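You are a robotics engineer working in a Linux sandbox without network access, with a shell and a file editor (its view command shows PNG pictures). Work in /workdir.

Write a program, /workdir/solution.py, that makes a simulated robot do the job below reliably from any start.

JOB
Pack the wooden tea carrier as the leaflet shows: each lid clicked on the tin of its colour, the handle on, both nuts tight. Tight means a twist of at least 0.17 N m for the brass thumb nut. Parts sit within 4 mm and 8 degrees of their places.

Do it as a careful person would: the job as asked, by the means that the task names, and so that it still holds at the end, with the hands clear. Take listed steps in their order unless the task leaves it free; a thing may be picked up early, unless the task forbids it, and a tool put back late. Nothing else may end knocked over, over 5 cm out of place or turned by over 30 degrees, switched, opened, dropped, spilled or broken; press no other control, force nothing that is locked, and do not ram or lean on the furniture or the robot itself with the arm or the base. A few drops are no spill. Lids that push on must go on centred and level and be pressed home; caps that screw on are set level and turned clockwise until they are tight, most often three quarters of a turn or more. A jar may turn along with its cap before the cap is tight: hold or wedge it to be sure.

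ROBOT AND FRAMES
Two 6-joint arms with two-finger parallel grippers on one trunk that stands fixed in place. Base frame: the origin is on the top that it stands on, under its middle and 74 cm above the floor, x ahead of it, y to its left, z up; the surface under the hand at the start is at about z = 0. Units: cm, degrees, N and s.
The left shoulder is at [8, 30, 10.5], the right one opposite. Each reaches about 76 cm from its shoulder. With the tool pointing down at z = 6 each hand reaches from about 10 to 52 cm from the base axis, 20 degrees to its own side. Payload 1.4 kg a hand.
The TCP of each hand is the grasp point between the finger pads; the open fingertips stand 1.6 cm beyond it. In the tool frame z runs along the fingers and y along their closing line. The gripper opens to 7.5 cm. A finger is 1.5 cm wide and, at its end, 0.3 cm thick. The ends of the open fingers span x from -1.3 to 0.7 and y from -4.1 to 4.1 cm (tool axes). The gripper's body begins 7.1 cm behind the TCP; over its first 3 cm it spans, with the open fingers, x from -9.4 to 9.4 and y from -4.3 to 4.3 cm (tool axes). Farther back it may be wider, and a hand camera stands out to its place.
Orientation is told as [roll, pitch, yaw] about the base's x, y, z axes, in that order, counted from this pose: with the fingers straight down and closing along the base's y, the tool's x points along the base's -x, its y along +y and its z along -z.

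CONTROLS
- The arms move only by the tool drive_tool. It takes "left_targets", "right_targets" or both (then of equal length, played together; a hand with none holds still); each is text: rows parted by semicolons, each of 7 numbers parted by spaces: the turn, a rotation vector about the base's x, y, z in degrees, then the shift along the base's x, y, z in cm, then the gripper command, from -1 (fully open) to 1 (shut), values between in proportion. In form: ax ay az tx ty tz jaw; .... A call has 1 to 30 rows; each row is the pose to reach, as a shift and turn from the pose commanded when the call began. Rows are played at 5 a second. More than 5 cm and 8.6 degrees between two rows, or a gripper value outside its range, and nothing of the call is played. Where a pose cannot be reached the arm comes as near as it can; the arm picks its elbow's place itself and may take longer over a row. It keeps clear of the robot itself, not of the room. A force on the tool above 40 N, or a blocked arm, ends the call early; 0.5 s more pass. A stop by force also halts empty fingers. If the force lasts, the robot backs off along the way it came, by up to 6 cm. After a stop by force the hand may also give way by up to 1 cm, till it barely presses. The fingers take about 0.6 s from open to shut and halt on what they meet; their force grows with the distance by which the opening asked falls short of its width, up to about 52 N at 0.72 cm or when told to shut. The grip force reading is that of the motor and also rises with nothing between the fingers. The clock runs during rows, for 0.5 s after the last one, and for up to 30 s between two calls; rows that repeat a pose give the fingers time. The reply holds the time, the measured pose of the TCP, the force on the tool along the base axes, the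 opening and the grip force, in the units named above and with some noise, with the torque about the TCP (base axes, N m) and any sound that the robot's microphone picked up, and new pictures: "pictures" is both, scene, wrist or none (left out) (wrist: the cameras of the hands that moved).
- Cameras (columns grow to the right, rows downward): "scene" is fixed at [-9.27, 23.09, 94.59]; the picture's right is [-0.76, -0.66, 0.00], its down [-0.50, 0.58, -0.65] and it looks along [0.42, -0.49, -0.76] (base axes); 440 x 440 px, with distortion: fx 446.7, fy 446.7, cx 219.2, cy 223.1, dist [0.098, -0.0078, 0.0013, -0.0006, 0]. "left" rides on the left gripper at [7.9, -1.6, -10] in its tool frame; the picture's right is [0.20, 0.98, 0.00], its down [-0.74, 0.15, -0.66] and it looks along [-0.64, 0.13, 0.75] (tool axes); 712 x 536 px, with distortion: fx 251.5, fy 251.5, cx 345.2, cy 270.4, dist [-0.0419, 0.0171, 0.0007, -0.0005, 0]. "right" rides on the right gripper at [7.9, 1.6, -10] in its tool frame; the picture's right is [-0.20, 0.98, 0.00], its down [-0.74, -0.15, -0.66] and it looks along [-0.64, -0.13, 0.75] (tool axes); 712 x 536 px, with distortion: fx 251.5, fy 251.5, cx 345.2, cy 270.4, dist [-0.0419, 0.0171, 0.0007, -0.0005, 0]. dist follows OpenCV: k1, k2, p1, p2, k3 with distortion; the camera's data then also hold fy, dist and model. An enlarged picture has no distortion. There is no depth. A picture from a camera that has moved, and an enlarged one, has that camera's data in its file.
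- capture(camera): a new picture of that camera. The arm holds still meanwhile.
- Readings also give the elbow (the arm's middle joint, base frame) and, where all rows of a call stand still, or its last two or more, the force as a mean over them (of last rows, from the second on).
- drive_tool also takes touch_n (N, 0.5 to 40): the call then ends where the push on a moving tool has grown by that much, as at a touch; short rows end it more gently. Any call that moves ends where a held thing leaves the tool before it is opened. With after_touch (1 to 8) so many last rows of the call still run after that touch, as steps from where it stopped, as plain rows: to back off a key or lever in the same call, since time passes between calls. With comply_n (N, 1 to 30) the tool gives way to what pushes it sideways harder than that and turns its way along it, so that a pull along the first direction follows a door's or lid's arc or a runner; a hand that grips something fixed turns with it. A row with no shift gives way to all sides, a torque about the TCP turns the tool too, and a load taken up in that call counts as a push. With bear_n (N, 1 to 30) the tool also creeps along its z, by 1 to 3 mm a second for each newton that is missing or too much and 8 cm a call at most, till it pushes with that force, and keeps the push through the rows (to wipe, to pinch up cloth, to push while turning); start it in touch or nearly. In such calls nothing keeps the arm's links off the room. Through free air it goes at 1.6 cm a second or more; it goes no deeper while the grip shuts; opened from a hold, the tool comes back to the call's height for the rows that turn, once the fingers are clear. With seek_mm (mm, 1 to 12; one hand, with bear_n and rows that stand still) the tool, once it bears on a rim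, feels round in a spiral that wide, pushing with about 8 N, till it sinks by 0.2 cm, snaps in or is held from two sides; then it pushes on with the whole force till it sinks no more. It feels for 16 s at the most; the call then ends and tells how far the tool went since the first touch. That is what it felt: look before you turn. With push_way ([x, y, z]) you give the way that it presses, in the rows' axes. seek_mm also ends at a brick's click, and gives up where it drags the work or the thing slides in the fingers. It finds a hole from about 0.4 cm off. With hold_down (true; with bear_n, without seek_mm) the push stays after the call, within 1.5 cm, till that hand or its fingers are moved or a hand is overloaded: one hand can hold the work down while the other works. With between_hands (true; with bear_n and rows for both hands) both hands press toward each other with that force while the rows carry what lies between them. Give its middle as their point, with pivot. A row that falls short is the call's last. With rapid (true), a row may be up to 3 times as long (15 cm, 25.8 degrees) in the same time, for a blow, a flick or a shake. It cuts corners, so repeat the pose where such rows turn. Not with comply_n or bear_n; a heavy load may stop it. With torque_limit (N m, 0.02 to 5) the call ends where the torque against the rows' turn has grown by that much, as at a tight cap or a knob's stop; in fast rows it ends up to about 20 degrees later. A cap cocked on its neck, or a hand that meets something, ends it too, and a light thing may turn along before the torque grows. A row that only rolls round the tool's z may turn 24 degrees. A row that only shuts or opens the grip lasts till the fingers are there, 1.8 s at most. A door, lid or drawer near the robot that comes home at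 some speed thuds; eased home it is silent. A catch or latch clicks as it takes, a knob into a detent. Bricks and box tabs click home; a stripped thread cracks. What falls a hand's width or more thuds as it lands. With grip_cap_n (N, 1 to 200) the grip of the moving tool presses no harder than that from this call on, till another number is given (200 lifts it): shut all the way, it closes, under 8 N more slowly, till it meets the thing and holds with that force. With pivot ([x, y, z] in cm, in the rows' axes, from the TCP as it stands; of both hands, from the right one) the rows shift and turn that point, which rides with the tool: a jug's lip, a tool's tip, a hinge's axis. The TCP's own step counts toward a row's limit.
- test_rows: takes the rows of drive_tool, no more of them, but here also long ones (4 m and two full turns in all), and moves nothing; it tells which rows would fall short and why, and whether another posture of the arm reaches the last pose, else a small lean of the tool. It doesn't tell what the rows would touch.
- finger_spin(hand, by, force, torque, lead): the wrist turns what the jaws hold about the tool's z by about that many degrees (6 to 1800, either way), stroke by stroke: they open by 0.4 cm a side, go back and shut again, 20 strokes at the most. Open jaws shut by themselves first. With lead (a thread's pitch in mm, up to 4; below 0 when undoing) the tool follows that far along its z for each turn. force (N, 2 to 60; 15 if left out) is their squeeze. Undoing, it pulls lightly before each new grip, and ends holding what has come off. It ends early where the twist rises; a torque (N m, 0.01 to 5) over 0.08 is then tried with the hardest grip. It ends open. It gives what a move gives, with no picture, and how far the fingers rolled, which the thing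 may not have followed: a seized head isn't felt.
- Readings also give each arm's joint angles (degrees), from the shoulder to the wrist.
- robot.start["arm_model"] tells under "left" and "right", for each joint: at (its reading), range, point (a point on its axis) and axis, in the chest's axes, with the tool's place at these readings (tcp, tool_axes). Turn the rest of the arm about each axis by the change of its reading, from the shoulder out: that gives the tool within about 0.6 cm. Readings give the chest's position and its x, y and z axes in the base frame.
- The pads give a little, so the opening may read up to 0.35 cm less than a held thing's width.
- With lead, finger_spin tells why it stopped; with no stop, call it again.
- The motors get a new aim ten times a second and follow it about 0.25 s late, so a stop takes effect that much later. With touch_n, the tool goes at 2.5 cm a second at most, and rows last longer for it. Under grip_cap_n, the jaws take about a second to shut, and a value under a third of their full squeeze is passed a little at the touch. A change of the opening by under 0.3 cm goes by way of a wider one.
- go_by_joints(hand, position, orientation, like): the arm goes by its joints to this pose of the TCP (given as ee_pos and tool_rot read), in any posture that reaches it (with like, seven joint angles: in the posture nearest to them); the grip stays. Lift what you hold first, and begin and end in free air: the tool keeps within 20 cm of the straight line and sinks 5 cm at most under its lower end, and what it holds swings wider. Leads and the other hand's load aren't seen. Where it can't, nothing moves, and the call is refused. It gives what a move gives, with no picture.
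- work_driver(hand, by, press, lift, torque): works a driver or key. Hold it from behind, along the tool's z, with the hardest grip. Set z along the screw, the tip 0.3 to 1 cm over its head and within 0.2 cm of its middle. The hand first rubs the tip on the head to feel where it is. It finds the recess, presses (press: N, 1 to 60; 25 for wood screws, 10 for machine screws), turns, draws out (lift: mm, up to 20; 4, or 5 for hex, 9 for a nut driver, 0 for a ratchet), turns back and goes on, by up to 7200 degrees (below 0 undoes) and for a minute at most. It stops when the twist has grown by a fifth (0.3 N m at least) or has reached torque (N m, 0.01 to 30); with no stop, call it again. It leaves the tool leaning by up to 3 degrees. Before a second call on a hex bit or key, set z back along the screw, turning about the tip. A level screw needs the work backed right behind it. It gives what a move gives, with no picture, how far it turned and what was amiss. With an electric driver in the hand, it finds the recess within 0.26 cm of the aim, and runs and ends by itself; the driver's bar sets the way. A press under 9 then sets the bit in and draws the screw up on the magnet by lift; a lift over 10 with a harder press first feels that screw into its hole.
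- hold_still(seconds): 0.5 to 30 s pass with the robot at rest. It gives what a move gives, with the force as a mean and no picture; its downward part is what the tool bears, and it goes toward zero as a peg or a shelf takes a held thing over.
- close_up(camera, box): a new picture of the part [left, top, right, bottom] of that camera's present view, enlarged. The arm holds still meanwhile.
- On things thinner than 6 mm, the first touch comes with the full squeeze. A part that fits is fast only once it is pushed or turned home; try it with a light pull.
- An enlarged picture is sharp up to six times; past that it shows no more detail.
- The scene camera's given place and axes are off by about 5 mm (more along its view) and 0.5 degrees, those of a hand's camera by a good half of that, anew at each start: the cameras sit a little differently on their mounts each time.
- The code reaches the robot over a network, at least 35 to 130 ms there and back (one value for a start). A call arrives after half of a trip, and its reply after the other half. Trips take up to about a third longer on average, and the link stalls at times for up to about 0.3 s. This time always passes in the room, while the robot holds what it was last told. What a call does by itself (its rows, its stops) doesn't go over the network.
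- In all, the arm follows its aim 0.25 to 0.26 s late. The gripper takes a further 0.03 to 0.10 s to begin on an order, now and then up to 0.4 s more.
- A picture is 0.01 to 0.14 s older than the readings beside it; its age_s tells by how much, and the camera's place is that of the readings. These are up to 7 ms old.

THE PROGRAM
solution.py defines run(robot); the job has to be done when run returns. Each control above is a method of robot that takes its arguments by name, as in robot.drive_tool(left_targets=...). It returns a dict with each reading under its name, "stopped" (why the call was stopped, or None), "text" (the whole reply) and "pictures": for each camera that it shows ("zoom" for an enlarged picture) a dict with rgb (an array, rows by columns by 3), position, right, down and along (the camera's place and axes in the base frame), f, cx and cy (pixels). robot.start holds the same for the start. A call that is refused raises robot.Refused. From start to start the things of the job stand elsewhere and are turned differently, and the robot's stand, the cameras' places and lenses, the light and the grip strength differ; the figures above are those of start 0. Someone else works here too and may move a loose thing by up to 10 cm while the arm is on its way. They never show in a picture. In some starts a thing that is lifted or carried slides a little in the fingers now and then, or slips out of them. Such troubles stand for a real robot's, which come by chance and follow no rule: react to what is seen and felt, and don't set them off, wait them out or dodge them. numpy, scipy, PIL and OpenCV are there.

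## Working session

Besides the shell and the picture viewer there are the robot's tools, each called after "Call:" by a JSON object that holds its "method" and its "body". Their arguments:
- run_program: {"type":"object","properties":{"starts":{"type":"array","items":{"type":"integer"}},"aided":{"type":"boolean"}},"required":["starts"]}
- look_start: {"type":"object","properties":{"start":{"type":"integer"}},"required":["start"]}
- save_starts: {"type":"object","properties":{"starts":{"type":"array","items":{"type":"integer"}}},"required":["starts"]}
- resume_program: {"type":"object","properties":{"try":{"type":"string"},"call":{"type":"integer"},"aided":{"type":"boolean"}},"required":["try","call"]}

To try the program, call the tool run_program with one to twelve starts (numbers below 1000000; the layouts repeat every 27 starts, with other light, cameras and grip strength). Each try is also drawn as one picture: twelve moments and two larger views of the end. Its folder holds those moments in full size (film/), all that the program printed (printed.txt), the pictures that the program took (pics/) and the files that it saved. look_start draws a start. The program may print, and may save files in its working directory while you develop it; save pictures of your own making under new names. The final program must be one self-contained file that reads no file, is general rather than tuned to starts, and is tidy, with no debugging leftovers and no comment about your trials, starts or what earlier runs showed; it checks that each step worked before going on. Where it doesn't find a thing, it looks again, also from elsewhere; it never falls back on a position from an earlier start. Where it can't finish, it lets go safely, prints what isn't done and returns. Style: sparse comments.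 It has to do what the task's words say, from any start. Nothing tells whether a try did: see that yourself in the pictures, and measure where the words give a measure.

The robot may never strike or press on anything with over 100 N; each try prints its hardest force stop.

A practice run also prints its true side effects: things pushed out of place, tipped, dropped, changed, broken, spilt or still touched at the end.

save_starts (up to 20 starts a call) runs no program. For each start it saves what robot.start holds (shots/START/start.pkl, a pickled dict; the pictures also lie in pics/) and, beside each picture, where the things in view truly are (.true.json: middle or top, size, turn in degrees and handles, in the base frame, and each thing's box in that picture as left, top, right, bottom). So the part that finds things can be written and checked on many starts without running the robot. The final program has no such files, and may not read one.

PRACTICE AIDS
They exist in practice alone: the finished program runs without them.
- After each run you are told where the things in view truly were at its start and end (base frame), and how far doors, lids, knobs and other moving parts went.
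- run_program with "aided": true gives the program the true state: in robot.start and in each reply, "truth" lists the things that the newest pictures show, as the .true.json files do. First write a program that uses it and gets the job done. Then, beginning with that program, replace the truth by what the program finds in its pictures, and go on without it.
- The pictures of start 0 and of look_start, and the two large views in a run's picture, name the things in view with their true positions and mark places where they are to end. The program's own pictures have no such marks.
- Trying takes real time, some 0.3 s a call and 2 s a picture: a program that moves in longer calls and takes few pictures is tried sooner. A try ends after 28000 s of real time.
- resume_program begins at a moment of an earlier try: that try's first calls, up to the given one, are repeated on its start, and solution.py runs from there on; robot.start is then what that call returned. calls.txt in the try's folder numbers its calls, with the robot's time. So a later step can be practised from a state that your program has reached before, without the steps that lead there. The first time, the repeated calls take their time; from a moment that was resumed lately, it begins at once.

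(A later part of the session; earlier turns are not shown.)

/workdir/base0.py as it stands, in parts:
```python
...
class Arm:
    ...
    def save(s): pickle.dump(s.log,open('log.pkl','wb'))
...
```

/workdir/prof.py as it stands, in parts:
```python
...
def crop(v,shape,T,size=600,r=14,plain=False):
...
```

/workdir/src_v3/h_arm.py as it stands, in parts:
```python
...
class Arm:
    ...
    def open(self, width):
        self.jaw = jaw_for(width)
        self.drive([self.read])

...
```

```bash
cd /workdir && ls runs/036_start270/pics | tail -3 && cat > ends.py <<'E'
import sys, glob
from PIL import Image, ImageDraw
runs=sys.argv[1:]
W,H=620,400
out=Image.new("RGB",(W*2,H*((len(runs)+1)//2)))
for i,r in enumerate(runs):
    im=Image.open(r+"/film.png").convert("RGB").crop((660,600,1280,1000))
    ImageDraw.Draw(im).text((4,4),r[-3:],fill="white")
    out.paste(im,(W*(i%2),H*(i//2)))
out.save("v/a.png")
E
cat > lastpics.py <<'E'
import sys, glob
from PIL import Image, ImageDraw
runs=sys.argv[1:]
W,H=640,400
out=Image.new("RGB",(W*2,H*((len(runs)+1)//2)))
for i,r in enumerate(runs):
    f=sorted(glob.glob(r+"/pics/*right*.png"))[-1]
    im=Image.open(f).convert("RGB").crop((36,0,676,400))
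    ImageDraw.Draw(im).text((4,4),r[-3:]+" "+f.split("/")[-1],fill="white")
    out.paste(im,(W*(i%2),H*(i//2)))
out.save("v/a.png")
E
mkdir -p v; python3 lastpics.py runs/036_start27*
```

```text
735_right.png
738_right.json
738_right.png
```

View /workdir/v/a.png

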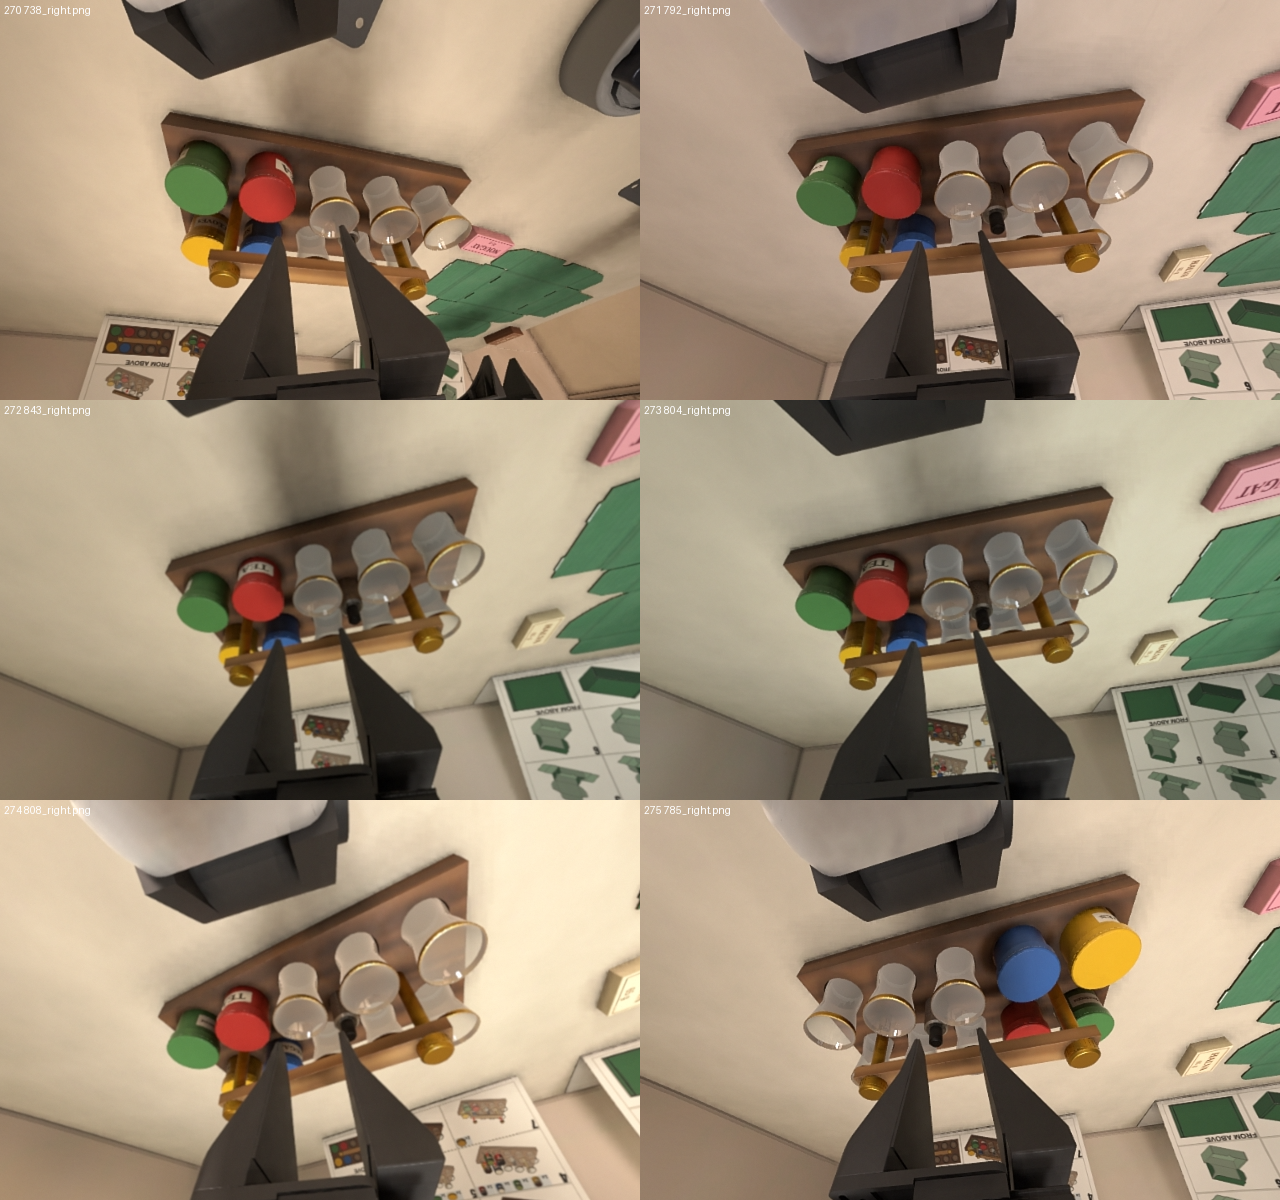

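Call:
{"method": "run_program", "body": {"starts": [276,277,278,279,280,281]}}

```text
start 276: the program ran to its end; ended at 1333 s after 706 calls; force stops 0; side effects: none; picture: runs/037_start276/film.png
truly, at the start (base frame, cm): wooden tea carrier middle [24.9, -28.9, 6.5], turned -74.0 degrees; tea glass middle [49.4, -13.4, 3.8], turned 125.0 degrees; tea glass middle [64.1, -13.0, 3.8], turned 56.0 degrees; tea glass middle [45.5, -34.7, 3.8], turned 67.0 degrees; tea glass middle [55.4, -34.4, 3.8], turned 61.0 degrees; tea glass middle [52.8, -24.9, 3.8], turned -154.0 degrees; tea glass middle [32.7, -51.7, 3.8], turned 2.0 degrees; red tin middle [47.0, -62.8, 2.9], turned -63.0 degrees; blue tin middle [14.7, -52.9, 2.9], turned -10.0 degrees; green tin middle [32.8, -63.6, 2.9], turned -82.0 degrees; yellow tin middle [24.9, -53.6, 2.9], turned -56.0 degrees; tea infuser middle [39.7, -62.3, 3.9], turned 161.0 degrees; wooden handle bar middle [43.3, -4.9, 0.7], turned 2.0 degrees; red lid middle [54.7, -46.0, 0.6], turned 24.0 degrees; blue lid middle [42.3, -53.9, 0.6], turned -66.0 degrees; green lid middle [54.9, -63.4, 0.6], turned -95.0 degrees
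truly, at the end (base frame, cm): wooden tea carrier middle [25.3, -29.1, 6.5], turned -75.0 degrees; tea glass middle [18.2, -18.3, 4.6], turned -25.0 degrees; tea glass middle [26.1, -16.1, 4.6], turned 131.0 degrees; tea glass middle [21.4, -30.2, 4.6], turned 29.0 degrees; tea glass middle [29.3, -28.1, 4.6], turned 0.0 degrees; tea glass middle [27.7, -22.1, 4.6], turned -154.0 degrees; tea glass middle [19.8, -24.2, 4.6], turned 99.0 degrees; red tin middle [22.9, -36.2, 3.7], turned -63.0 degrees; blue tin middle [30.9, -34.0, 3.7], turned 171.0 degrees; green tin middle [24.6, -42.0, 3.7], turned -157.0 degrees; yellow tin middle [32.5, -39.9, 3.7], turned -41.0 degrees; tea infuser middle [24.4, -26.0, 4.7], turned 64.0 degrees; wooden handle bar middle [25.2, -29.0, 11.4], turned -75.0 degrees; red lid middle [22.9, -36.2, 6.4], turned -6.0 degrees; blue lid middle [30.9, -34.0, 6.4], turned 48.0 degrees; green lid middle [24.6, -42.0, 6.4], turned -141.0 degrees
a nut is tight at 0.38 N m
a nut is tight at 0.39 N m
the carrier is packed

start 277: the program ran to its end; ended at 1339 s after 722 calls; force stops 0; side effects: none; picture: runs/037_start277/film.png
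truly, at the start (base frame, cm): wooden tea carrier middle [26.9, -28.8, 6.5], turned -88.0 degrees; tea glass middle [38.0, -57.2, 3.8], turned -92.0 degrees; tea glass middle [48.4, -19.0, 3.8], turned 63.0 degrees; tea glass middle [39.9, -27.6, 3.8], turned 165.0 degrees; tea glass middle [29.3, -3.7, 3.8], turned 73.0 degrees; tea glass middle [47.8, -27.8, 3.8], turned 2.0 degrees; tea glass middle [56.4, -30.2, 3.8], turned 59.0 degrees; red tin middle [21.0, -60.9, 2.9], turned 92.0 degrees; blue tin middle [9.2, -57.7, 2.9], turned 174.0 degrees; green tin middle [47.5, -36.0, 2.9], turned 21.0 degrees; yellow tin middle [27.5, -68.8, 2.9], turned 32.0 degrees; tea infuser middle [52.3, -9.8, 3.9], turned 159.0 degrees; wooden handle bar middle [32.8, -9.6, 0.7], turned -1.0 degrees; red lid middle [28.9, -55.2, 0.6], turned -168.0 degrees; blue lid middle [53.2, -49.0, 0.6], turned 72.0 degrees; green lid middle [54.1, -68.1, 0.6], turned 128.0 degrees
truly, at the end (base frame, cm): wooden tea carrier middle [27.0, -28.8, 6.5], turned -88.0 degrees; tea glass middle [31.0, -28.7, 4.6], turned -37.0 degrees; tea glass middle [31.0, -22.4, 4.6], turned -108.0 degrees; tea glass middle [22.9, -28.9, 4.6], turned -178.0 degrees; tea glass middle [22.8, -22.6, 4.6], turned 82.0 degrees; tea glass middle [22.5, -16.4, 4.6], turned -12.0 degrees; tea glass middle [30.7, -16.3, 4.6], turned -112.0 degrees; red tin middle [23.1, -35.0, 3.7], turned -109.0 degrees; blue tin middle [31.3, -34.8, 3.7], turned -12.0 degrees; green tin middle [23.2, -41.3, 3.7], turned -60.0 degrees; yellow tin middle [31.5, -41.1, 3.7], turned -11.0 degrees; tea infuser middle [26.8, -25.7, 4.7], turned 2.0 degrees; wooden handle bar middle [27.0, -28.7, 11.4], turned -88.0 degrees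; red lid middle [23.1, -35.0, 6.4], turned -128.0 degrees; blue lid middle [31.3, -34.8, 6.4], turned -69.0 degrees; green lid middle [23.2, -41.3, 6.4], turned 108.0 degrees
the glass isn't where it was
a nut is tight at 0.38 N m
a nut is tight at 0.37 N m
the carrier is packed

start 278: the program ran to its end; ended at 1356 s after 734 calls; force stops 0; side effects: none; picture: runs/037_start278/film.png
truly, at the start (base frame, cm): wooden tea carrier middle [22.0, -22.3, 6.5], turned -90.0 degrees; tea glass middle [41.4, -7.2, 3.8], turned -79.0 degrees; tea glass middle [38.2, -24.0, 3.8], turned 4.0 degrees; tea glass middle [43.6, -31.6, 3.8], turned -105.0 degrees; tea glass middle [55.0, -5.7, 3.8], turned -128.0 degrees; tea glass middle [44.2, -16.3, 3.8], turned -89.0 degrees; tea glass middle [52.7, -19.2, 3.8], turned -152.0 degrees; red tin middle [9.8, -46.7, 2.9], turned -161.0 degrees; blue tin middle [43.4, -43.3, 2.9], turned 112.0 degrees; green tin middle [35.1, -57.6, 2.9], turned 86.0 degrees; yellow tin middle [45.2, -52.8, 2.9], turned 170.0 degrees; tea infuser middle [32.5, -25.0, 3.9], turned -178.0 degrees; wooden handle bar middle [33.2, -0.4, 0.7], turned -6.0 degrees; red lid middle [48.9, -61.5, 0.6], turned -28.0 degrees; blue lid middle [35.3, -37.2, 0.6], turned -7.0 degrees; green lid middle [11.1, -58.6, 0.6], turned -57.0 degrees
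truly, at the end (base frame, cm): wooden tea carrier middle [24.1, -22.0, 6.5], turned -84.0 degrees; tea glass middle [18.9, -10.1, 4.6], turned -6.0 degrees; tea glass middle [20.0, -22.5, 4.6], turned -6.0 degrees; tea glass middle [19.5, -16.2, 4.6], turned -47.0 degrees; tea glass middle [26.9, -9.3, 4.6], turned -48.0 degrees; tea glass middle [28.2, -21.7, 4.6], turned -91.0 degrees; tea glass middle [27.6, -15.4, 4.6], turned -123.0 degrees; red tin middle [20.7, -28.6, 3.7], turned 40.0 degrees; blue tin middle [28.9, -27.7, 3.7], turned -151.0 degrees; green tin middle [21.3, -34.7, 3.7], turned 40.0 degrees; yellow tin middle [29.4, -33.9, 3.7], turned 116.0 degrees; tea infuser middle [23.7, -18.8, 4.7], turned 149.0 degrees; wooden handle bar middle [24.2, -22.0, 11.4], turned 96.0 degrees; red lid middle [20.7, -28.6, 6.4], turned -67.0 degrees; blue lid middle [28.9, -27.7, 6.4], turned 118.0 degrees; green lid middle [21.3, -34.7, 6.4], turned -65.0 degrees
a nut is tight at 0.39 N m
a nut is tight at 0.39 N m
the carrier is packed

start 279: the program ran to its end; ended at 1489 s after 778 calls; force stops 0; side effects: none; picture: runs/037_start279/film.png
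truly, at the start (base frame, cm): wooden tea carrier middle [29.0, -30.5, 6.5], turned -90.0 degrees; tea glass middle [45.3, -19.0, 3.8], turned -156.0 degrees; tea glass middle [46.3, -26.6, 3.8], turned -13.0 degrees; tea glass middle [36.6, -54.9, 3.8], turned 161.0 degrees; tea glass middle [44.5, -34.3, 3.8], turned 53.0 degrees; tea glass middle [25.4, -9.4, 3.8], turned 29.0 degrees; tea glass middle [47.8, -55.9, 3.8], turned 110.0 degrees; red tin middle [53.5, -40.3, 2.9], turned 164.0 degrees; blue tin middle [15.1, -47.4, 2.9], turned -115.0 degrees; green tin middle [27.1, -63.3, 2.9], turned -145.0 degrees; yellow tin middle [11.1, -60.3, 2.9], turned 78.0 degrees; tea infuser middle [58.7, -28.5, 3.9], turned -179.0 degrees; wooden handle bar middle [49.3, -8.3, 0.7], turned -7.0 degrees; red lid middle [51.3, -48.1, 0.6], turned 179.0 degrees; blue lid middle [49.6, -71.8, 0.6], turned -45.0 degrees; green lid middle [25.4, -54.2, 0.6], turned 47.0 degrees
truly, at the end (base frame, cm): wooden tea carrier middle [28.9, -30.4, 6.5], turned -90.0 degrees; tea glass middle [33.1, -17.9, 4.6], turned -149.0 degrees; tea glass middle [24.8, -17.9, 4.6], turned 137.0 degrees; tea glass middle [33.0, -30.5, 4.6], turned -103.0 degrees; tea glass middle [24.8, -24.2, 4.6], turned 166.0 degrees; tea glass middle [24.9, -30.4, 4.6], turned -8.0 degrees; tea glass middle [32.9, -24.3, 4.6], turned 80.0 degrees; red tin middle [24.7, -36.6, 3.7], turned 102.0 degrees; blue tin middle [33.0, -36.6, 3.7], turned 27.0 degrees; green tin middle [24.8, -42.7, 3.7], turned 177.0 degrees; yellow tin middle [32.9, -42.9, 3.7], turned 107.0 degrees; tea infuser middle [28.8, -27.3, 4.7], turned 46.0 degrees; wooden handle bar middle [28.9, -30.4, 11.4], turned 89.0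 degrees; red lid middle [24.7, -36.6, 6.4], turned 142.0 degrees; blue lid middle [33.0, -36.6, 6.4], turned 127.0 degrees; green lid middle [24.8, -42.7, 6.4], turned -13.0 degrees
the glass has swung in the fingers
the glass isn't where it was
a nut is tight at 0.42 N m
a nut is tight at 0.40 N m
the carrier is packed

start 280: the program ran to its end; ended at 1348 s after 752 calls; force stops 0; side effects: none; picture: runs/037_start280/film.png
truly, at the start (base frame, cm): wooden tea carrier middle [24.2, -20.4, 6.5], turned -97.0 degrees; tea glass middle [58.6, 2.2, 3.8], turned 154.0 degrees; tea glass middle [40.6, -13.4, 3.8], turned -167.0 degrees; tea glass middle [57.0, -43.7, 3.8], turned 95.0 degrees; tea glass middle [51.3, -3.2, 3.8], turned 82.0 degrees; tea glass middle [47.8, -33.2, 3.8], turned 102.0 degrees; tea glass middle [50.1, -17.7, 3.8], turned -84.0 degrees; red tin middle [54.2, -58.3, 2.9], turned -70.0 degrees; blue tin middle [21.9, -47.8, 2.9], turned -78.0 degrees; green tin middle [30.4, -50.2, 2.9], turned 116.0 degrees; yellow tin middle [46.5, -50.5, 2.9], turned 148.0 degrees; tea infuser middle [31.2, -57.5, 3.9], turned -139.0 degrees; wooden handle bar middle [33.5, 0.0, 0.7], turned 0.0 degrees; red lid middle [47.4, -40.8, 0.6], turned -20.0 degrees; blue lid middle [19.9, -62.4, 0.6], turned -91.0 degrees; green lid middle [54.0, -25.3, 0.6], turned -77.0 degrees
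truly, at the end (base frame, cm): wooden tea carrier middle [24.3, -20.7, 6.5], turned -97.0 degrees; tea glass middle [30.0, -8.8, 4.6], turned -139.0 degrees; tea glass middle [20.3, -20.1, 4.6], turned -159.0 degrees; tea glass middle [29.0, -14.9, 4.6], turned -129.0 degrees; tea glass middle [21.7, -7.8, 4.6], turned 173.0 degrees; tea glass middle [21.2, -13.9, 4.6], turned 155.0 degrees; tea glass middle [28.5, -21.1, 4.6], turned -45.0 degrees; red tin middle [19.6, -26.4, 3.7], turned 21.0 degrees; blue tin middle [27.6, -27.3, 3.7], turned 58.0 degrees; green tin middle [18.7, -32.5, 3.7], turned -168.0 degrees; yellow tin middle [27.0, -33.5, 3.7], turned 179.0 degrees; tea infuser middle [24.7, -17.5, 4.7], turned -123.0 degrees; wooden handle bar middle [24.3, -20.7, 11.4], turned 83.0 degrees; red lid middle [19.6, -26.4, 6.4], turned 78.0 degrees; blue lid middle [27.6, -27.3, 6.4], turned -7.0 degrees; green lid middle [18.7, -32.5, 6.4], turned -106.0 degrees
a nut is tight at 0.41 N m
a nut is tight at 0.42 N m
the carrier is packed

start 281: the program ran to its end; ended at 1321 s after 747 calls; force stops 0; side effects: none; picture: runs/037_start281/film.png
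truly, at the start (base frame, cm): wooden tea carrier middle [25.0, -31.0, 6.5], turned -85.0 degrees; tea glass middle [57.9, -32.4, 3.8], turned 166.0 degrees; tea glass middle [55.9, -45.6, 3.8], turned -72.0 degrees; tea glass middle [50.4, -33.4, 3.8], turned 172.0 degrees; tea glass middle [55.8, -17.2, 3.8], turned -159.0 degrees; tea glass middle [58.5, -61.0, 3.8], turned 33.0 degrees; tea glass middle [42.0, -47.3, 3.8], turned -157.0 degrees; red tin middle [16.4, -59.9, 2.9], turned -139.0 degrees; blue tin middle [40.6, -35.8, 2.9], turned 103.0 degrees; green tin middle [48.9, -71.6, 2.9], turned -42.0 degrees; yellow tin middle [25.5, -58.2, 2.9], turned 160.0 degrees; tea infuser middle [50.6, -27.2, 3.9], turned -54.0 degrees; wooden handle bar middle [33.6, -8.7, 0.7], turned 9.0 degrees; red lid middle [45.0, -55.7, 0.6], turned -126.0 degrees; blue lid middle [36.2, -57.7, 0.6], turned -75.0 degrees; green lid middle [34.7, -67.5, 0.6], turned -24.0 degrees
truly, at the end (base frame, cm): wooden tea carrier middle [25.0, -31.2, 6.5], turned -85.0 degrees; tea glass middle [29.2, -31.0, 4.6], turned 147.0 degrees; tea glass middle [28.5, -24.8, 4.6], turned -113.0 degrees; tea glass middle [20.5, -25.3, 4.6], turned -139.0 degrees; tea glass middle [19.9, -19.2, 4.6], turned 176.0 degrees; tea glass middle [28.0, -18.4, 4.6], turned 89.0 degrees; tea glass middle [21.0, -31.5, 4.6], turned -115.0 degrees; red tin middle [21.4, -37.7, 3.7], turned 30.0 degrees; blue tin middle [29.5, -37.2, 3.7], turned -155.0 degrees; green tin middle [22.0, -44.0, 3.7], turned -83.0 degrees; yellow tin middle [30.2, -43.2, 3.7], turned 172.0 degrees; tea infuser middle [24.7, -28.1, 4.7], turned -148.0 degrees; wooden handle bar middle [24.9, -31.3, 11.4], turned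 -85.0 degrees; red lid middle [21.4, -37.7, 6.4], turned -144.0 degrees; blue lid middle [29.5, -37.2, 6.4], turned 50.0 degrees; green lid middle [22.0, -44.0, 6.4], turned -125.0 degrees
the glass isn't where it was
a nut is tight at 0.37 N m
a nut is tight at 0.40 N m
the carrier is packed
```

```bash
cd /workdir && python3 lastpics.py runs/037_start2*; cmp solution.py final_v1.py && echo same
```

```text
same
```

View /workdir/v/a.png

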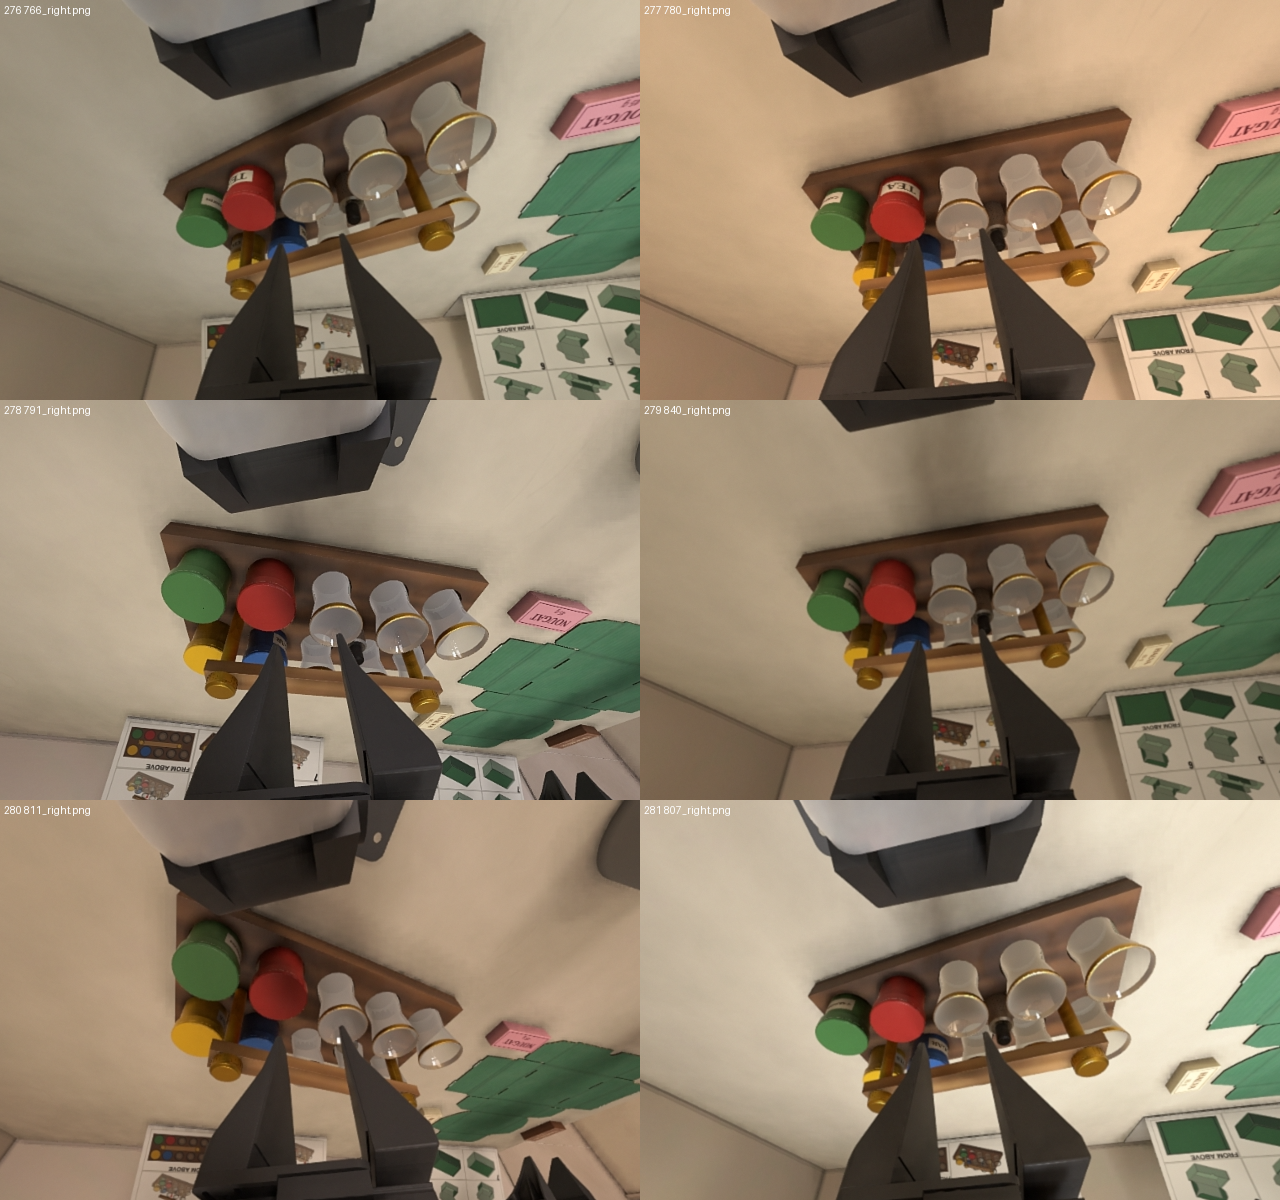

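Call:
{"method": "run_program", "body": {"starts": [282,283,284,285,286,287,288,289]}}

```text
start 282: the program ran to its end; ended at 1485 s after 866 calls; force stops 0; side effects: none; picture: runs/038_start282/film.png
truly, at the start (base frame, cm): wooden tea carrier middle [19.3, -20.7, 6.5], turned -90.0 degrees; tea glass middle [39.7, -4.8, 3.8], turned 37.0 degrees; tea glass middle [32.7, -30.1, 3.8], turned -169.0 degrees; tea glass middle [35.3, -42.4, 3.8], turned -139.0 degrees; tea glass middle [31.2, -22.2, 3.8], turned -78.0 degrees; tea glass middle [48.9, -14.2, 3.8], turned 39.0 degrees; tea glass middle [45.4, -25.6, 3.8], turned -150.0 degrees; red tin middle [20.4, -42.1, 2.9], turned 23.0 degrees; blue tin middle [5.5, -45.7, 2.9], turned 61.0 degrees; green tin middle [33.5, -61.4, 2.9], turned 78.0 degrees; yellow tin middle [15.5, -52.6, 2.9], turned -6.0 degrees; tea infuser middle [46.8, -33.5, 3.9], turned 24.0 degrees; wooden handle bar middle [17.1, -0.5, 0.7], turned -1.0 degrees; red lid middle [48.8, -40.7, 0.6], turned -121.0 degrees; blue lid middle [48.8, -51.7, 0.6], turned -128.0 degrees; green lid middle [40.2, -13.7, 0.6], turned 24.0 degrees
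truly, at the end (base frame, cm): wooden tea carrier middle [21.9, -20.4, 6.5], turned -83.0 degrees; tea glass middle [25.2, -13.8, 4.6], turned 2.0 degrees; tea glass middle [17.9, -21.0, 4.6], turned -143.0 degrees; tea glass middle [26.0, -20.0, 4.6], turned -124.0 degrees; tea glass middle [17.2, -14.8, 4.6], turned 3.0 degrees; tea glass middle [24.5, -7.6, 4.6], turned -6.0 degrees; tea glass middle [16.3, -8.7, 4.6], turned -36.0 degrees; red tin middle [18.8, -27.2, 3.7], turned 173.0 degrees; blue tin middle [26.9, -26.1, 3.7], turned -81.0 degrees; green tin middle [19.5, -33.3, 3.7], turned -5.0 degrees; yellow tin middle [27.6, -32.1, 3.7], turned 30.0 degrees; tea infuser middle [21.4, -17.3, 4.7], turned 76.0 degrees; wooden handle bar middle [22.0, -20.5, 11.4], turned 97.0 degrees; red lid middle [18.8, -27.2, 6.4], turned -159.0 degrees; blue lid middle [26.9, -26.1, 6.4], turned 67.0 degrees; green lid middle [19.5, -33.3, 6.4], turned -81.0 degrees
the glass isn't where it was
the yellow tin slipped out
a nut is tight at 0.43 N m
a nut is tight at 0.47 N m
the carrier is packed

start 283: the program ran to its end; ended at 1411 s after 787 calls; force stops 0; side effects: none; picture: runs/038_start283/film.png
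truly, at the start (base frame, cm): wooden tea carrier middle [25.1, -30.5, 6.5], turned -77.0 degrees; tea glass middle [58.5, -17.7, 3.8], turned -140.0 degrees; tea glass middle [41.1, -16.6, 3.8], turned 91.0 degrees; tea glass middle [43.1, -58.2, 3.8], turned 86.0 degrees; tea glass middle [30.6, -4.5, 3.8], turned -12.0 degrees; tea glass middle [53.2, -33.6, 3.8], turned -30.0 degrees; tea glass middle [49.3, -10.3, 3.8], turned 36.0 degrees; red tin middle [58.6, -44.0, 2.9], turned -96.0 degrees; blue tin middle [23.8, -56.4, 2.9], turned 73.0 degrees; green tin middle [32.9, -55.2, 2.9], turned -90.0 degrees; yellow tin middle [14.5, -53.1, 2.9], turned 41.0 degrees; tea infuser middle [56.0, -52.7, 3.9], turned 33.0 degrees; wooden handle bar middle [31.8, -10.4, 0.7], turned -2.0 degrees; red lid middle [49.1, -46.2, 0.6], turned -114.0 degrees; blue lid middle [31.3, -65.8, 0.6], turned 145.0 degrees; green lid middle [50.7, -69.3, 0.6], turned -29.0 degrees
truly, at the end (base frame, cm): wooden tea carrier middle [25.0, -30.7, 6.5], turned -77.0 degrees; tea glass middle [26.2, -17.6, 4.6], turned -91.0 degrees; tea glass middle [21.0, -31.6, 4.6], turned -40.0 degrees; tea glass middle [18.2, -19.6, 4.6], turned 136.0 degrees; tea glass middle [19.7, -25.5, 4.6], turned 8.0 degrees; tea glass middle [27.8, -23.6, 4.6], turned 109.0 degrees; tea glass middle [29.1, -29.9, 4.6], turned 78.0 degrees; red tin middle [22.4, -37.6, 3.7], turned -125.0 degrees; blue tin middle [30.3, -35.9, 3.7], turned -132.0 degrees; green tin middle [23.8, -43.7, 3.7], turned -123.0 degrees; yellow tin middle [31.8, -42.0, 3.7], turned 76.0 degrees; tea infuser middle [24.2, -27.6, 4.7], turned 60.0 degrees; wooden handle bar middle [25.0, -30.7, 11.4], turned -78.0 degrees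; red lid middle [22.4, -37.6, 6.4], turned -132.0 degrees; blue lid middle [30.3, -35.9, 6.4], turned -83.0 degrees; green lid middle [23.8, -43.7, 6.4], turned -62.0 degrees
the red tin isn't where it was
a nut is tight at 0.37 N m
a nut is tight at 0.41 N m
the carrier is packed

start 284: the program ran to its end; ended at 1535 s after 809 calls; force stops 0; side effects: none; picture: runs/038_start284/film.png
truly, at the start (base frame, cm): wooden tea carrier middle [20.9, -15.4, 6.5], turned 86.0 degrees; tea glass middle [57.2, -21.8, 3.8], turned -4.0 degrees; tea glass middle [57.4, 6.2, 3.8], turned -44.0 degrees; tea glass middle [40.3, -21.7, 3.8], turned 63.0 degrees; tea glass middle [52.1, -1.8, 3.8], turned 5.0 degrees; tea glass middle [51.5, -10.0, 3.8], turned -119.0 degrees; tea glass middle [50.0, -34.6, 3.8], turned -118.0 degrees; red tin middle [31.0, -57.1, 2.9], turned 145.0 degrees; blue tin middle [54.5, -59.0, 2.9], turned 25.0 degrees; green tin middle [29.9, -37.6, 2.9], turned 140.0 degrees; yellow tin middle [23.1, -59.7, 2.9], turned -82.0 degrees; tea infuser middle [42.8, -39.9, 3.9], turned 39.0 degrees; wooden handle bar middle [40.1, -5.9, 0.7], turned 118.0 degrees; red lid middle [53.8, -48.9, 0.6], turned 123.0 degrees; blue lid middle [11.6, -53.2, 0.6], turned 132.0 degrees; green lid middle [44.6, -59.4, 0.6], turned 67.0 degrees
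truly, at the end (base frame, cm): wooden tea carrier middle [23.2, -15.5, 6.5], turned 93.0 degrees; tea glass middle [27.2, -15.2, 4.6], turned -69.0 degrees; tea glass middle [27.6, -21.5, 4.6], turned -71.0 degrees; tea glass middle [19.7, -28.0, 4.6], turned 89.0 degrees; tea glass middle [27.9, -27.7, 4.6], turned -56.0 degrees; tea glass middle [19.0, -15.7, 4.6], turned -48.0 degrees; tea glass middle [19.3, -21.8, 4.6], turned -34.0 degrees; red tin middle [26.9, -9.1, 3.7], turned -46.0 degrees; blue tin middle [18.7, -9.7, 3.7], turned 100.0 degrees; green tin middle [26.5, -2.9, 3.7], turned -141.0 degrees; yellow tin middle [18.3, -3.4, 3.7], turned -4.0 degrees; tea infuser middle [23.3, -18.6, 4.7], turned 125.0 degrees; wooden handle bar middle [23.1, -15.6, 11.4], turned 93.0 degrees; red lid middle [26.9, -9.1, 6.4], turned 163.0 degrees; blue lid middle [18.7, -9.7, 6.4], turned -97.0 degrees; green lid middle [26.5, -2.9, 6.4], turned 101.0 degrees
the glass wasn't gripped
the glass isn't where it was
the blue tin slipped out
the blue tin isn't where it was
a nut is tight at 0.43 N m
a nut is tight at 0.37 N m
the carrier is packed

start 285: the program ran to its end; ended at 1370 s after 757 calls; force stops 0; side effects: none; picture: runs/038_start285/film.png
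truly, at the start (base frame, cm): wooden tea carrier middle [24.5, -35.0, 6.5], turned -92.0 degrees; tea glass middle [38.6, -25.4, 3.8], turned -23.0 degrees; tea glass middle [54.1, -25.4, 3.8], turned -57.0 degrees; tea glass middle [40.4, -43.5, 3.8], turned 11.0 degrees; tea glass middle [46.2, -17.5, 3.8], turned -73.0 degrees; tea glass middle [44.4, -56.3, 3.8], turned 36.0 degrees; tea glass middle [37.3, -36.4, 3.8], turned -3.0 degrees; red tin middle [14.0, -64.6, 2.9], turned 176.0 degrees; blue tin middle [6.4, -46.7, 2.9], turned 83.0 degrees; green tin middle [27.9, -75.6, 2.9], turned 97.0 degrees; yellow tin middle [36.1, -56.8, 2.9], turned -108.0 degrees; tea infuser middle [35.1, -64.8, 3.9], turned -163.0 degrees; wooden handle bar middle [23.9, -13.2, 0.7], turned 5.0 degrees; red lid middle [48.4, -45.5, 0.6], turned 46.0 degrees; blue lid middle [21.8, -57.7, 0.6], turned 166.0 degrees; green lid middle [50.0, -72.6, 0.6], turned 153.0 degrees
truly, at the end (base frame, cm): wooden tea carrier middle [24.9, -35.0, 6.5], turned -93.0 degrees; tea glass middle [20.8, -34.9, 4.6], turned -161.0 degrees; tea glass middle [29.7, -22.9, 4.6], turned -105.0 degrees; tea glass middle [21.3, -22.5, 4.6], turned 136.0 degrees; tea glass middle [29.3, -29.1, 4.6], turned -91.0 degrees; tea glass middle [28.9, -35.1, 4.6], turned -72.0 degrees; tea glass middle [21.2, -28.6, 4.6], turned 115.0 degrees; red tin middle [20.4, -41.0, 3.7], turned -166.0 degrees; blue tin middle [28.6, -41.4, 3.7], turned -69.0 degrees; green tin middle [20.2, -47.1, 3.7], turned -35.0 degrees; yellow tin middle [28.4, -47.5, 3.7], turned -118.0 degrees; tea infuser middle [25.0, -31.9, 4.7], turned -98.0 degrees; wooden handle bar middle [24.9, -35.0, 11.4], turned -93.0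 degrees; red lid middle [20.4, -41.0, 6.4], turned 5.0 degrees; blue lid middle [28.6, -41.4, 6.4], turned -46.0 degrees; green lid middle [20.2, -47.1, 6.4], turned 127.0 degrees
a nut is tight at 0.45 N m
the nut isn't where it was
a nut is tight at 0.37 N m
the carrier is packed

start 286: the program ran to its end; ended at 1267 s after 720 calls; force stops 0; side effects: none; picture: runs/038_start286/film.png
truly, at the start (base frame, cm): wooden tea carrier middle [24.1, -29.9, 6.5], turned -79.0 degrees; tea glass middle [42.8, -18.4, 3.8], turned -4.0 degrees; tea glass middle [50.3, -39.5, 3.8], turned 88.0 degrees; tea glass middle [39.4, -33.7, 3.8], turned 15.0 degrees; tea glass middle [42.9, -51.2, 3.8], turned -165.0 degrees; tea glass middle [56.5, -23.0, 3.8], turned 169.0 degrees; tea glass middle [53.5, -6.9, 3.8], turned -67.0 degrees; red tin middle [34.0, -53.0, 2.9], turned 29.0 degrees; blue tin middle [42.1, -63.4, 2.9], turned -173.0 degrees; green tin middle [16.0, -53.3, 2.9], turned 74.0 degrees; yellow tin middle [30.8, -61.5, 2.9], turned 95.0 degrees; tea infuser middle [27.6, -53.9, 3.9], turned 107.0 degrees; wooden handle bar middle [36.2, -5.7, 0.7], turned 15.0 degrees; red lid middle [50.2, -49.5, 0.6], turned -90.0 degrees; blue lid middle [54.9, -59.7, 0.6], turned -38.0 degrees; green lid middle [58.6, -49.4, 0.6], turned 101.0 degrees
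truly, at the end (base frame, cm): wooden tea carrier middle [24.2, -30.1, 6.5], turned -80.0 degrees; tea glass middle [20.0, -30.9, 4.6], turned -99.0 degrees; tea glass middle [27.0, -23.2, 4.6], turned 38.0 degrees; tea glass middle [18.9, -24.7, 4.6], turned 86.0 degrees; tea glass middle [17.8, -18.6, 4.6], turned -42.0 degrees; tea glass middle [28.1, -29.4, 4.6], turned -8.0 degrees; tea glass middle [25.9, -17.3, 4.6], turned -39.0 degrees; red tin middle [21.2, -36.9, 3.7], turned 71.0 degrees; blue tin middle [29.2, -35.5, 3.7], turned 77.0 degrees; green tin middle [22.3, -43.0, 3.7], turned 62.0 degrees; yellow tin middle [30.3, -41.5, 3.7], turned 77.0 degrees; tea infuser middle [23.6, -27.0, 4.7], turned 73.0 degrees; wooden handle bar middle [24.0, -30.1, 11.4], turned -80.0 degrees; red lid middle [21.2, -36.9, 6.4], turned -109.0 degrees; blue lid middle [29.2, -35.5, 6.4], turned -103.0 degrees; green lid middle [22.3, -43.0, 6.4], turned 59.0 degrees
a nut is tight at 0.45 N m
a nut is tight at 0.38 N m
the carrier is packed

start 287: the program ran to its end; ended at 1549 s after 881 calls; force stops 0; side effects: none; picture: runs/038_start287/film.png
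truly, at the start (base frame, cm): wooden tea carrier middle [29.0, -30.5, 6.5], turned -90.0 degrees; tea glass middle [57.5, -33.7, 3.8], turned -90.0 degrees; tea glass middle [53.5, -20.8, 3.8], turned 7.0 degrees; tea glass middle [31.3, -51.9, 3.8], turned 27.0 degrees; tea glass middle [38.4, -4.6, 3.8], turned 3.0 degrees; tea glass middle [47.4, -29.8, 3.8], turned 117.0 degrees; tea glass middle [56.9, -56.4, 3.8], turned -86.0 degrees; red tin middle [42.2, -40.6, 2.9], turned 163.0 degrees; blue tin middle [30.8, -69.1, 2.9], turned 109.0 degrees; green tin middle [49.5, -45.9, 2.9], turned 100.0 degrees; yellow tin middle [23.4, -69.3, 2.9], turned 94.0 degrees; tea infuser middle [56.0, -40.3, 3.9], turned 75.0 degrees; wooden handle bar middle [29.5, -10.7, 0.7], turned 4.0 degrees; red lid middle [39.7, -72.0, 0.6], turned -121.0 degrees; blue lid middle [44.8, -54.6, 0.6], turned 27.0 degrees; green lid middle [23.3, -56.6, 0.6], turned 87.0 degrees
truly, at the end (base frame, cm): wooden tea carrier middle [29.3, -30.6, 6.5], turned -90.0 degrees; tea glass middle [25.3, -24.3, 4.6], turned -90.0 degrees; tea glass middle [33.5, -24.4, 4.6], turned -69.0 degrees; tea glass middle [25.4, -30.6, 4.6], turned 80.0 degrees; tea glass middle [25.2, -18.3, 4.6], turned 71.0 degrees; tea glass middle [33.4, -30.7, 4.6], turned 106.0 degrees; tea glass middle [33.5, -18.3, 4.6], turned 33.0 degrees; red tin middle [25.3, -36.8, 3.7], turned -84.0 degrees; blue tin middle [33.4, -36.7, 3.7], turned -129.0 degrees; green tin middle [25.3, -42.9, 3.7], turned 107.0 degrees; yellow tin middle [33.4, -42.9, 3.7], turned 139.0 degrees; tea infuser middle [29.4, -27.4, 4.7], turned 20.0 degrees; wooden handle bar middle [29.3, -30.6, 11.4], turned 90.0 degrees;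 red lid middle [25.3, -36.8, 6.4], turned -99.0 degrees; blue lid middle [33.4, -36.7, 6.4], turned 98.0 degrees; green lid middle [25.3, -42.9, 6.4], turned 42.0 degrees
the infuser wasn't gripped
the infuser isn't where it was
a nut is tight at 0.43 N m
a nut is tight at 0.38 N m
the carrier is packed

start 288: the program ran to its end; ended at 1458 s after 834 calls; force stops 0; side effects: none; picture: runs/038_start288/film.png
truly, at the start (base frame, cm): wooden tea carrier middle [29.0, -30.5, 6.5], turned -90.0 degrees; tea glass middle [41.1, -50.5, 3.8], turned 149.0 degrees; tea glass middle [49.1, -15.2, 3.8], turned 158.0 degrees; tea glass middle [48.3, -29.2, 3.8], turned 84.0 degrees; tea glass middle [50.8, -38.9, 3.8], turned -100.0 degrees; tea glass middle [61.8, -7.7, 3.8], turned 73.0 degrees; tea glass middle [40.4, -34.0, 3.8], turned -176.0 degrees; red tin middle [25.9, -66.9, 2.9], turned 177.0 degrees; blue tin middle [26.8, -54.3, 2.9], turned -112.0 degrees; green tin middle [11.2, -41.7, 2.9], turned -47.0 degrees; yellow tin middle [41.0, -63.4, 2.9], turned -141.0 degrees; tea infuser middle [44.3, -39.8, 3.9], turned -33.0 degrees; wooden handle bar middle [31.8, -10.3, 0.7], turned 6.0 degrees; red lid middle [49.9, -59.8, 0.6], turned -178.0 degrees; blue lid middle [49.5, -49.1, 0.6], turned -51.0 degrees; green lid middle [14.9, -57.7, 0.6], turned 124.0 degrees
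truly, at the end (base frame, cm): wooden tea carrier middle [29.1, -30.5, 6.5], turned -90.0 degrees; tea glass middle [24.9, -24.2, 4.6], turned -121.0 degrees; tea glass middle [33.3, -24.4, 4.6], turned 82.0 degrees; tea glass middle [25.0, -18.0, 4.6], turned -90.0 degrees; tea glass middle [33.1, -30.5, 4.6], turned 4.0 degrees; tea glass middle [33.4, -18.2, 4.6], turned 88.0 degrees; tea glass middle [25.1, -30.5, 4.6], turned -172.0 degrees; red tin middle [24.9, -36.8, 3.7], turned -86.0 degrees; blue tin middle [33.1, -36.7, 3.7], turned 29.0 degrees; green tin middle [25.0, -42.9, 3.7], turned -142.0 degrees; yellow tin middle [33.0, -42.9, 3.7], turned -22.0 degrees; tea infuser middle [29.0, -27.4, 4.7], turned 49.0 degrees; wooden handle bar middle [29.1, -30.5, 11.4], turned -91.0 degrees; red lid middle [24.9, -36.8, 6.4], turned 70.0 degrees; blue lid middle [33.1, -36.7, 6.4], turned 143.0 degrees; green lid middle [25.0, -42.9, 6.4], turned 93.0 degrees
the glass isn't where it was
the green tin slipped out
a nut is tight at 0.44 N m
a nut is tight at 0.37 N m
the carrier is packed

start 289: the program ran to its end; ended at 1394 s after 761 calls; force stops 0; side effects: none; picture: runs/038_start289/film.png
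truly, at the start (base frame, cm): wooden tea carrier middle [28.2, -30.3, 6.5], turned -88.0 degrees; tea glass middle [46.2, -36.6, 3.8], turned -106.0 degrees; tea glass middle [42.8, -54.1, 3.8], turned -5.0 degrees; tea glass middle [15.3, -42.7, 3.8], turned -2.0 degrees; tea glass middle [57.4, -8.9, 3.8], turned -3.0 degrees; tea glass middle [57.4, -26.3, 3.8], turned -108.0 degrees; tea glass middle [52.2, -46.3, 3.8], turned -60.0 degrees; red tin middle [36.8, -71.9, 2.9], turned 63.0 degrees; blue tin middle [31.8, -52.3, 2.9], turned 177.0 degrees; green tin middle [28.2, -70.9, 2.9], turned 132.0 degrees; yellow tin middle [17.8, -61.3, 2.9], turned 148.0 degrees; tea infuser middle [54.9, -56.1, 3.9], turned -37.0 degrees; wooden handle bar middle [28.5, -8.9, 0.7], turned -6.0 degrees; red lid middle [41.3, -63.6, 0.6], turned 178.0 degrees; blue lid middle [45.4, -23.5, 0.6], turned -110.0 degrees; green lid middle [27.8, -62.1, 0.6], turned -163.0 degrees
truly, at the end (base frame, cm): wooden tea carrier middle [28.2, -30.3, 6.5], turned -88.0 degrees; tea glass middle [23.9, -24.2, 4.6], turned -44.0 degrees; tea glass middle [23.7, -17.9, 4.6], turned 19.0 degrees; tea glass middle [24.2, -30.5, 4.6], turned 60.0 degrees; tea glass middle [32.1, -24.0, 4.6], turned -124.0 degrees; tea glass middle [31.9, -17.6, 4.6], turned -61.0 degrees; tea glass middle [32.3, -30.2, 4.6], turned -65.0 degrees; red tin middle [24.4, -36.6, 3.7], turned -121.0 degrees; blue tin middle [32.5, -36.3, 3.7], turned -53.0 degrees; green tin middle [24.5, -42.7, 3.7], turned -8.0 degrees; yellow tin middle [32.8, -42.5, 3.7], turned 164.0 degrees; tea infuser middle [28.1, -27.1, 4.7], turned 2.0 degrees; wooden handle bar middle [28.2, -30.3, 11.4], turned 92.0 degrees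; red lid middle [24.4, -36.6, 6.4], turned 172.0 degrees; blue lid middle [32.5, -36.3, 6.4], turned -11.0 degrees; green lid middle [24.5, -42.7, 6.4], turned 146.0 degrees
the glass isn't where it was
a nut is tight at 0.38 N m
a nut is tight at 0.38 N m
the carrier is packed
```

```bash
cd /workdir && python3 lastpics.py runs/038_start2*
```

```text
(no output)
```

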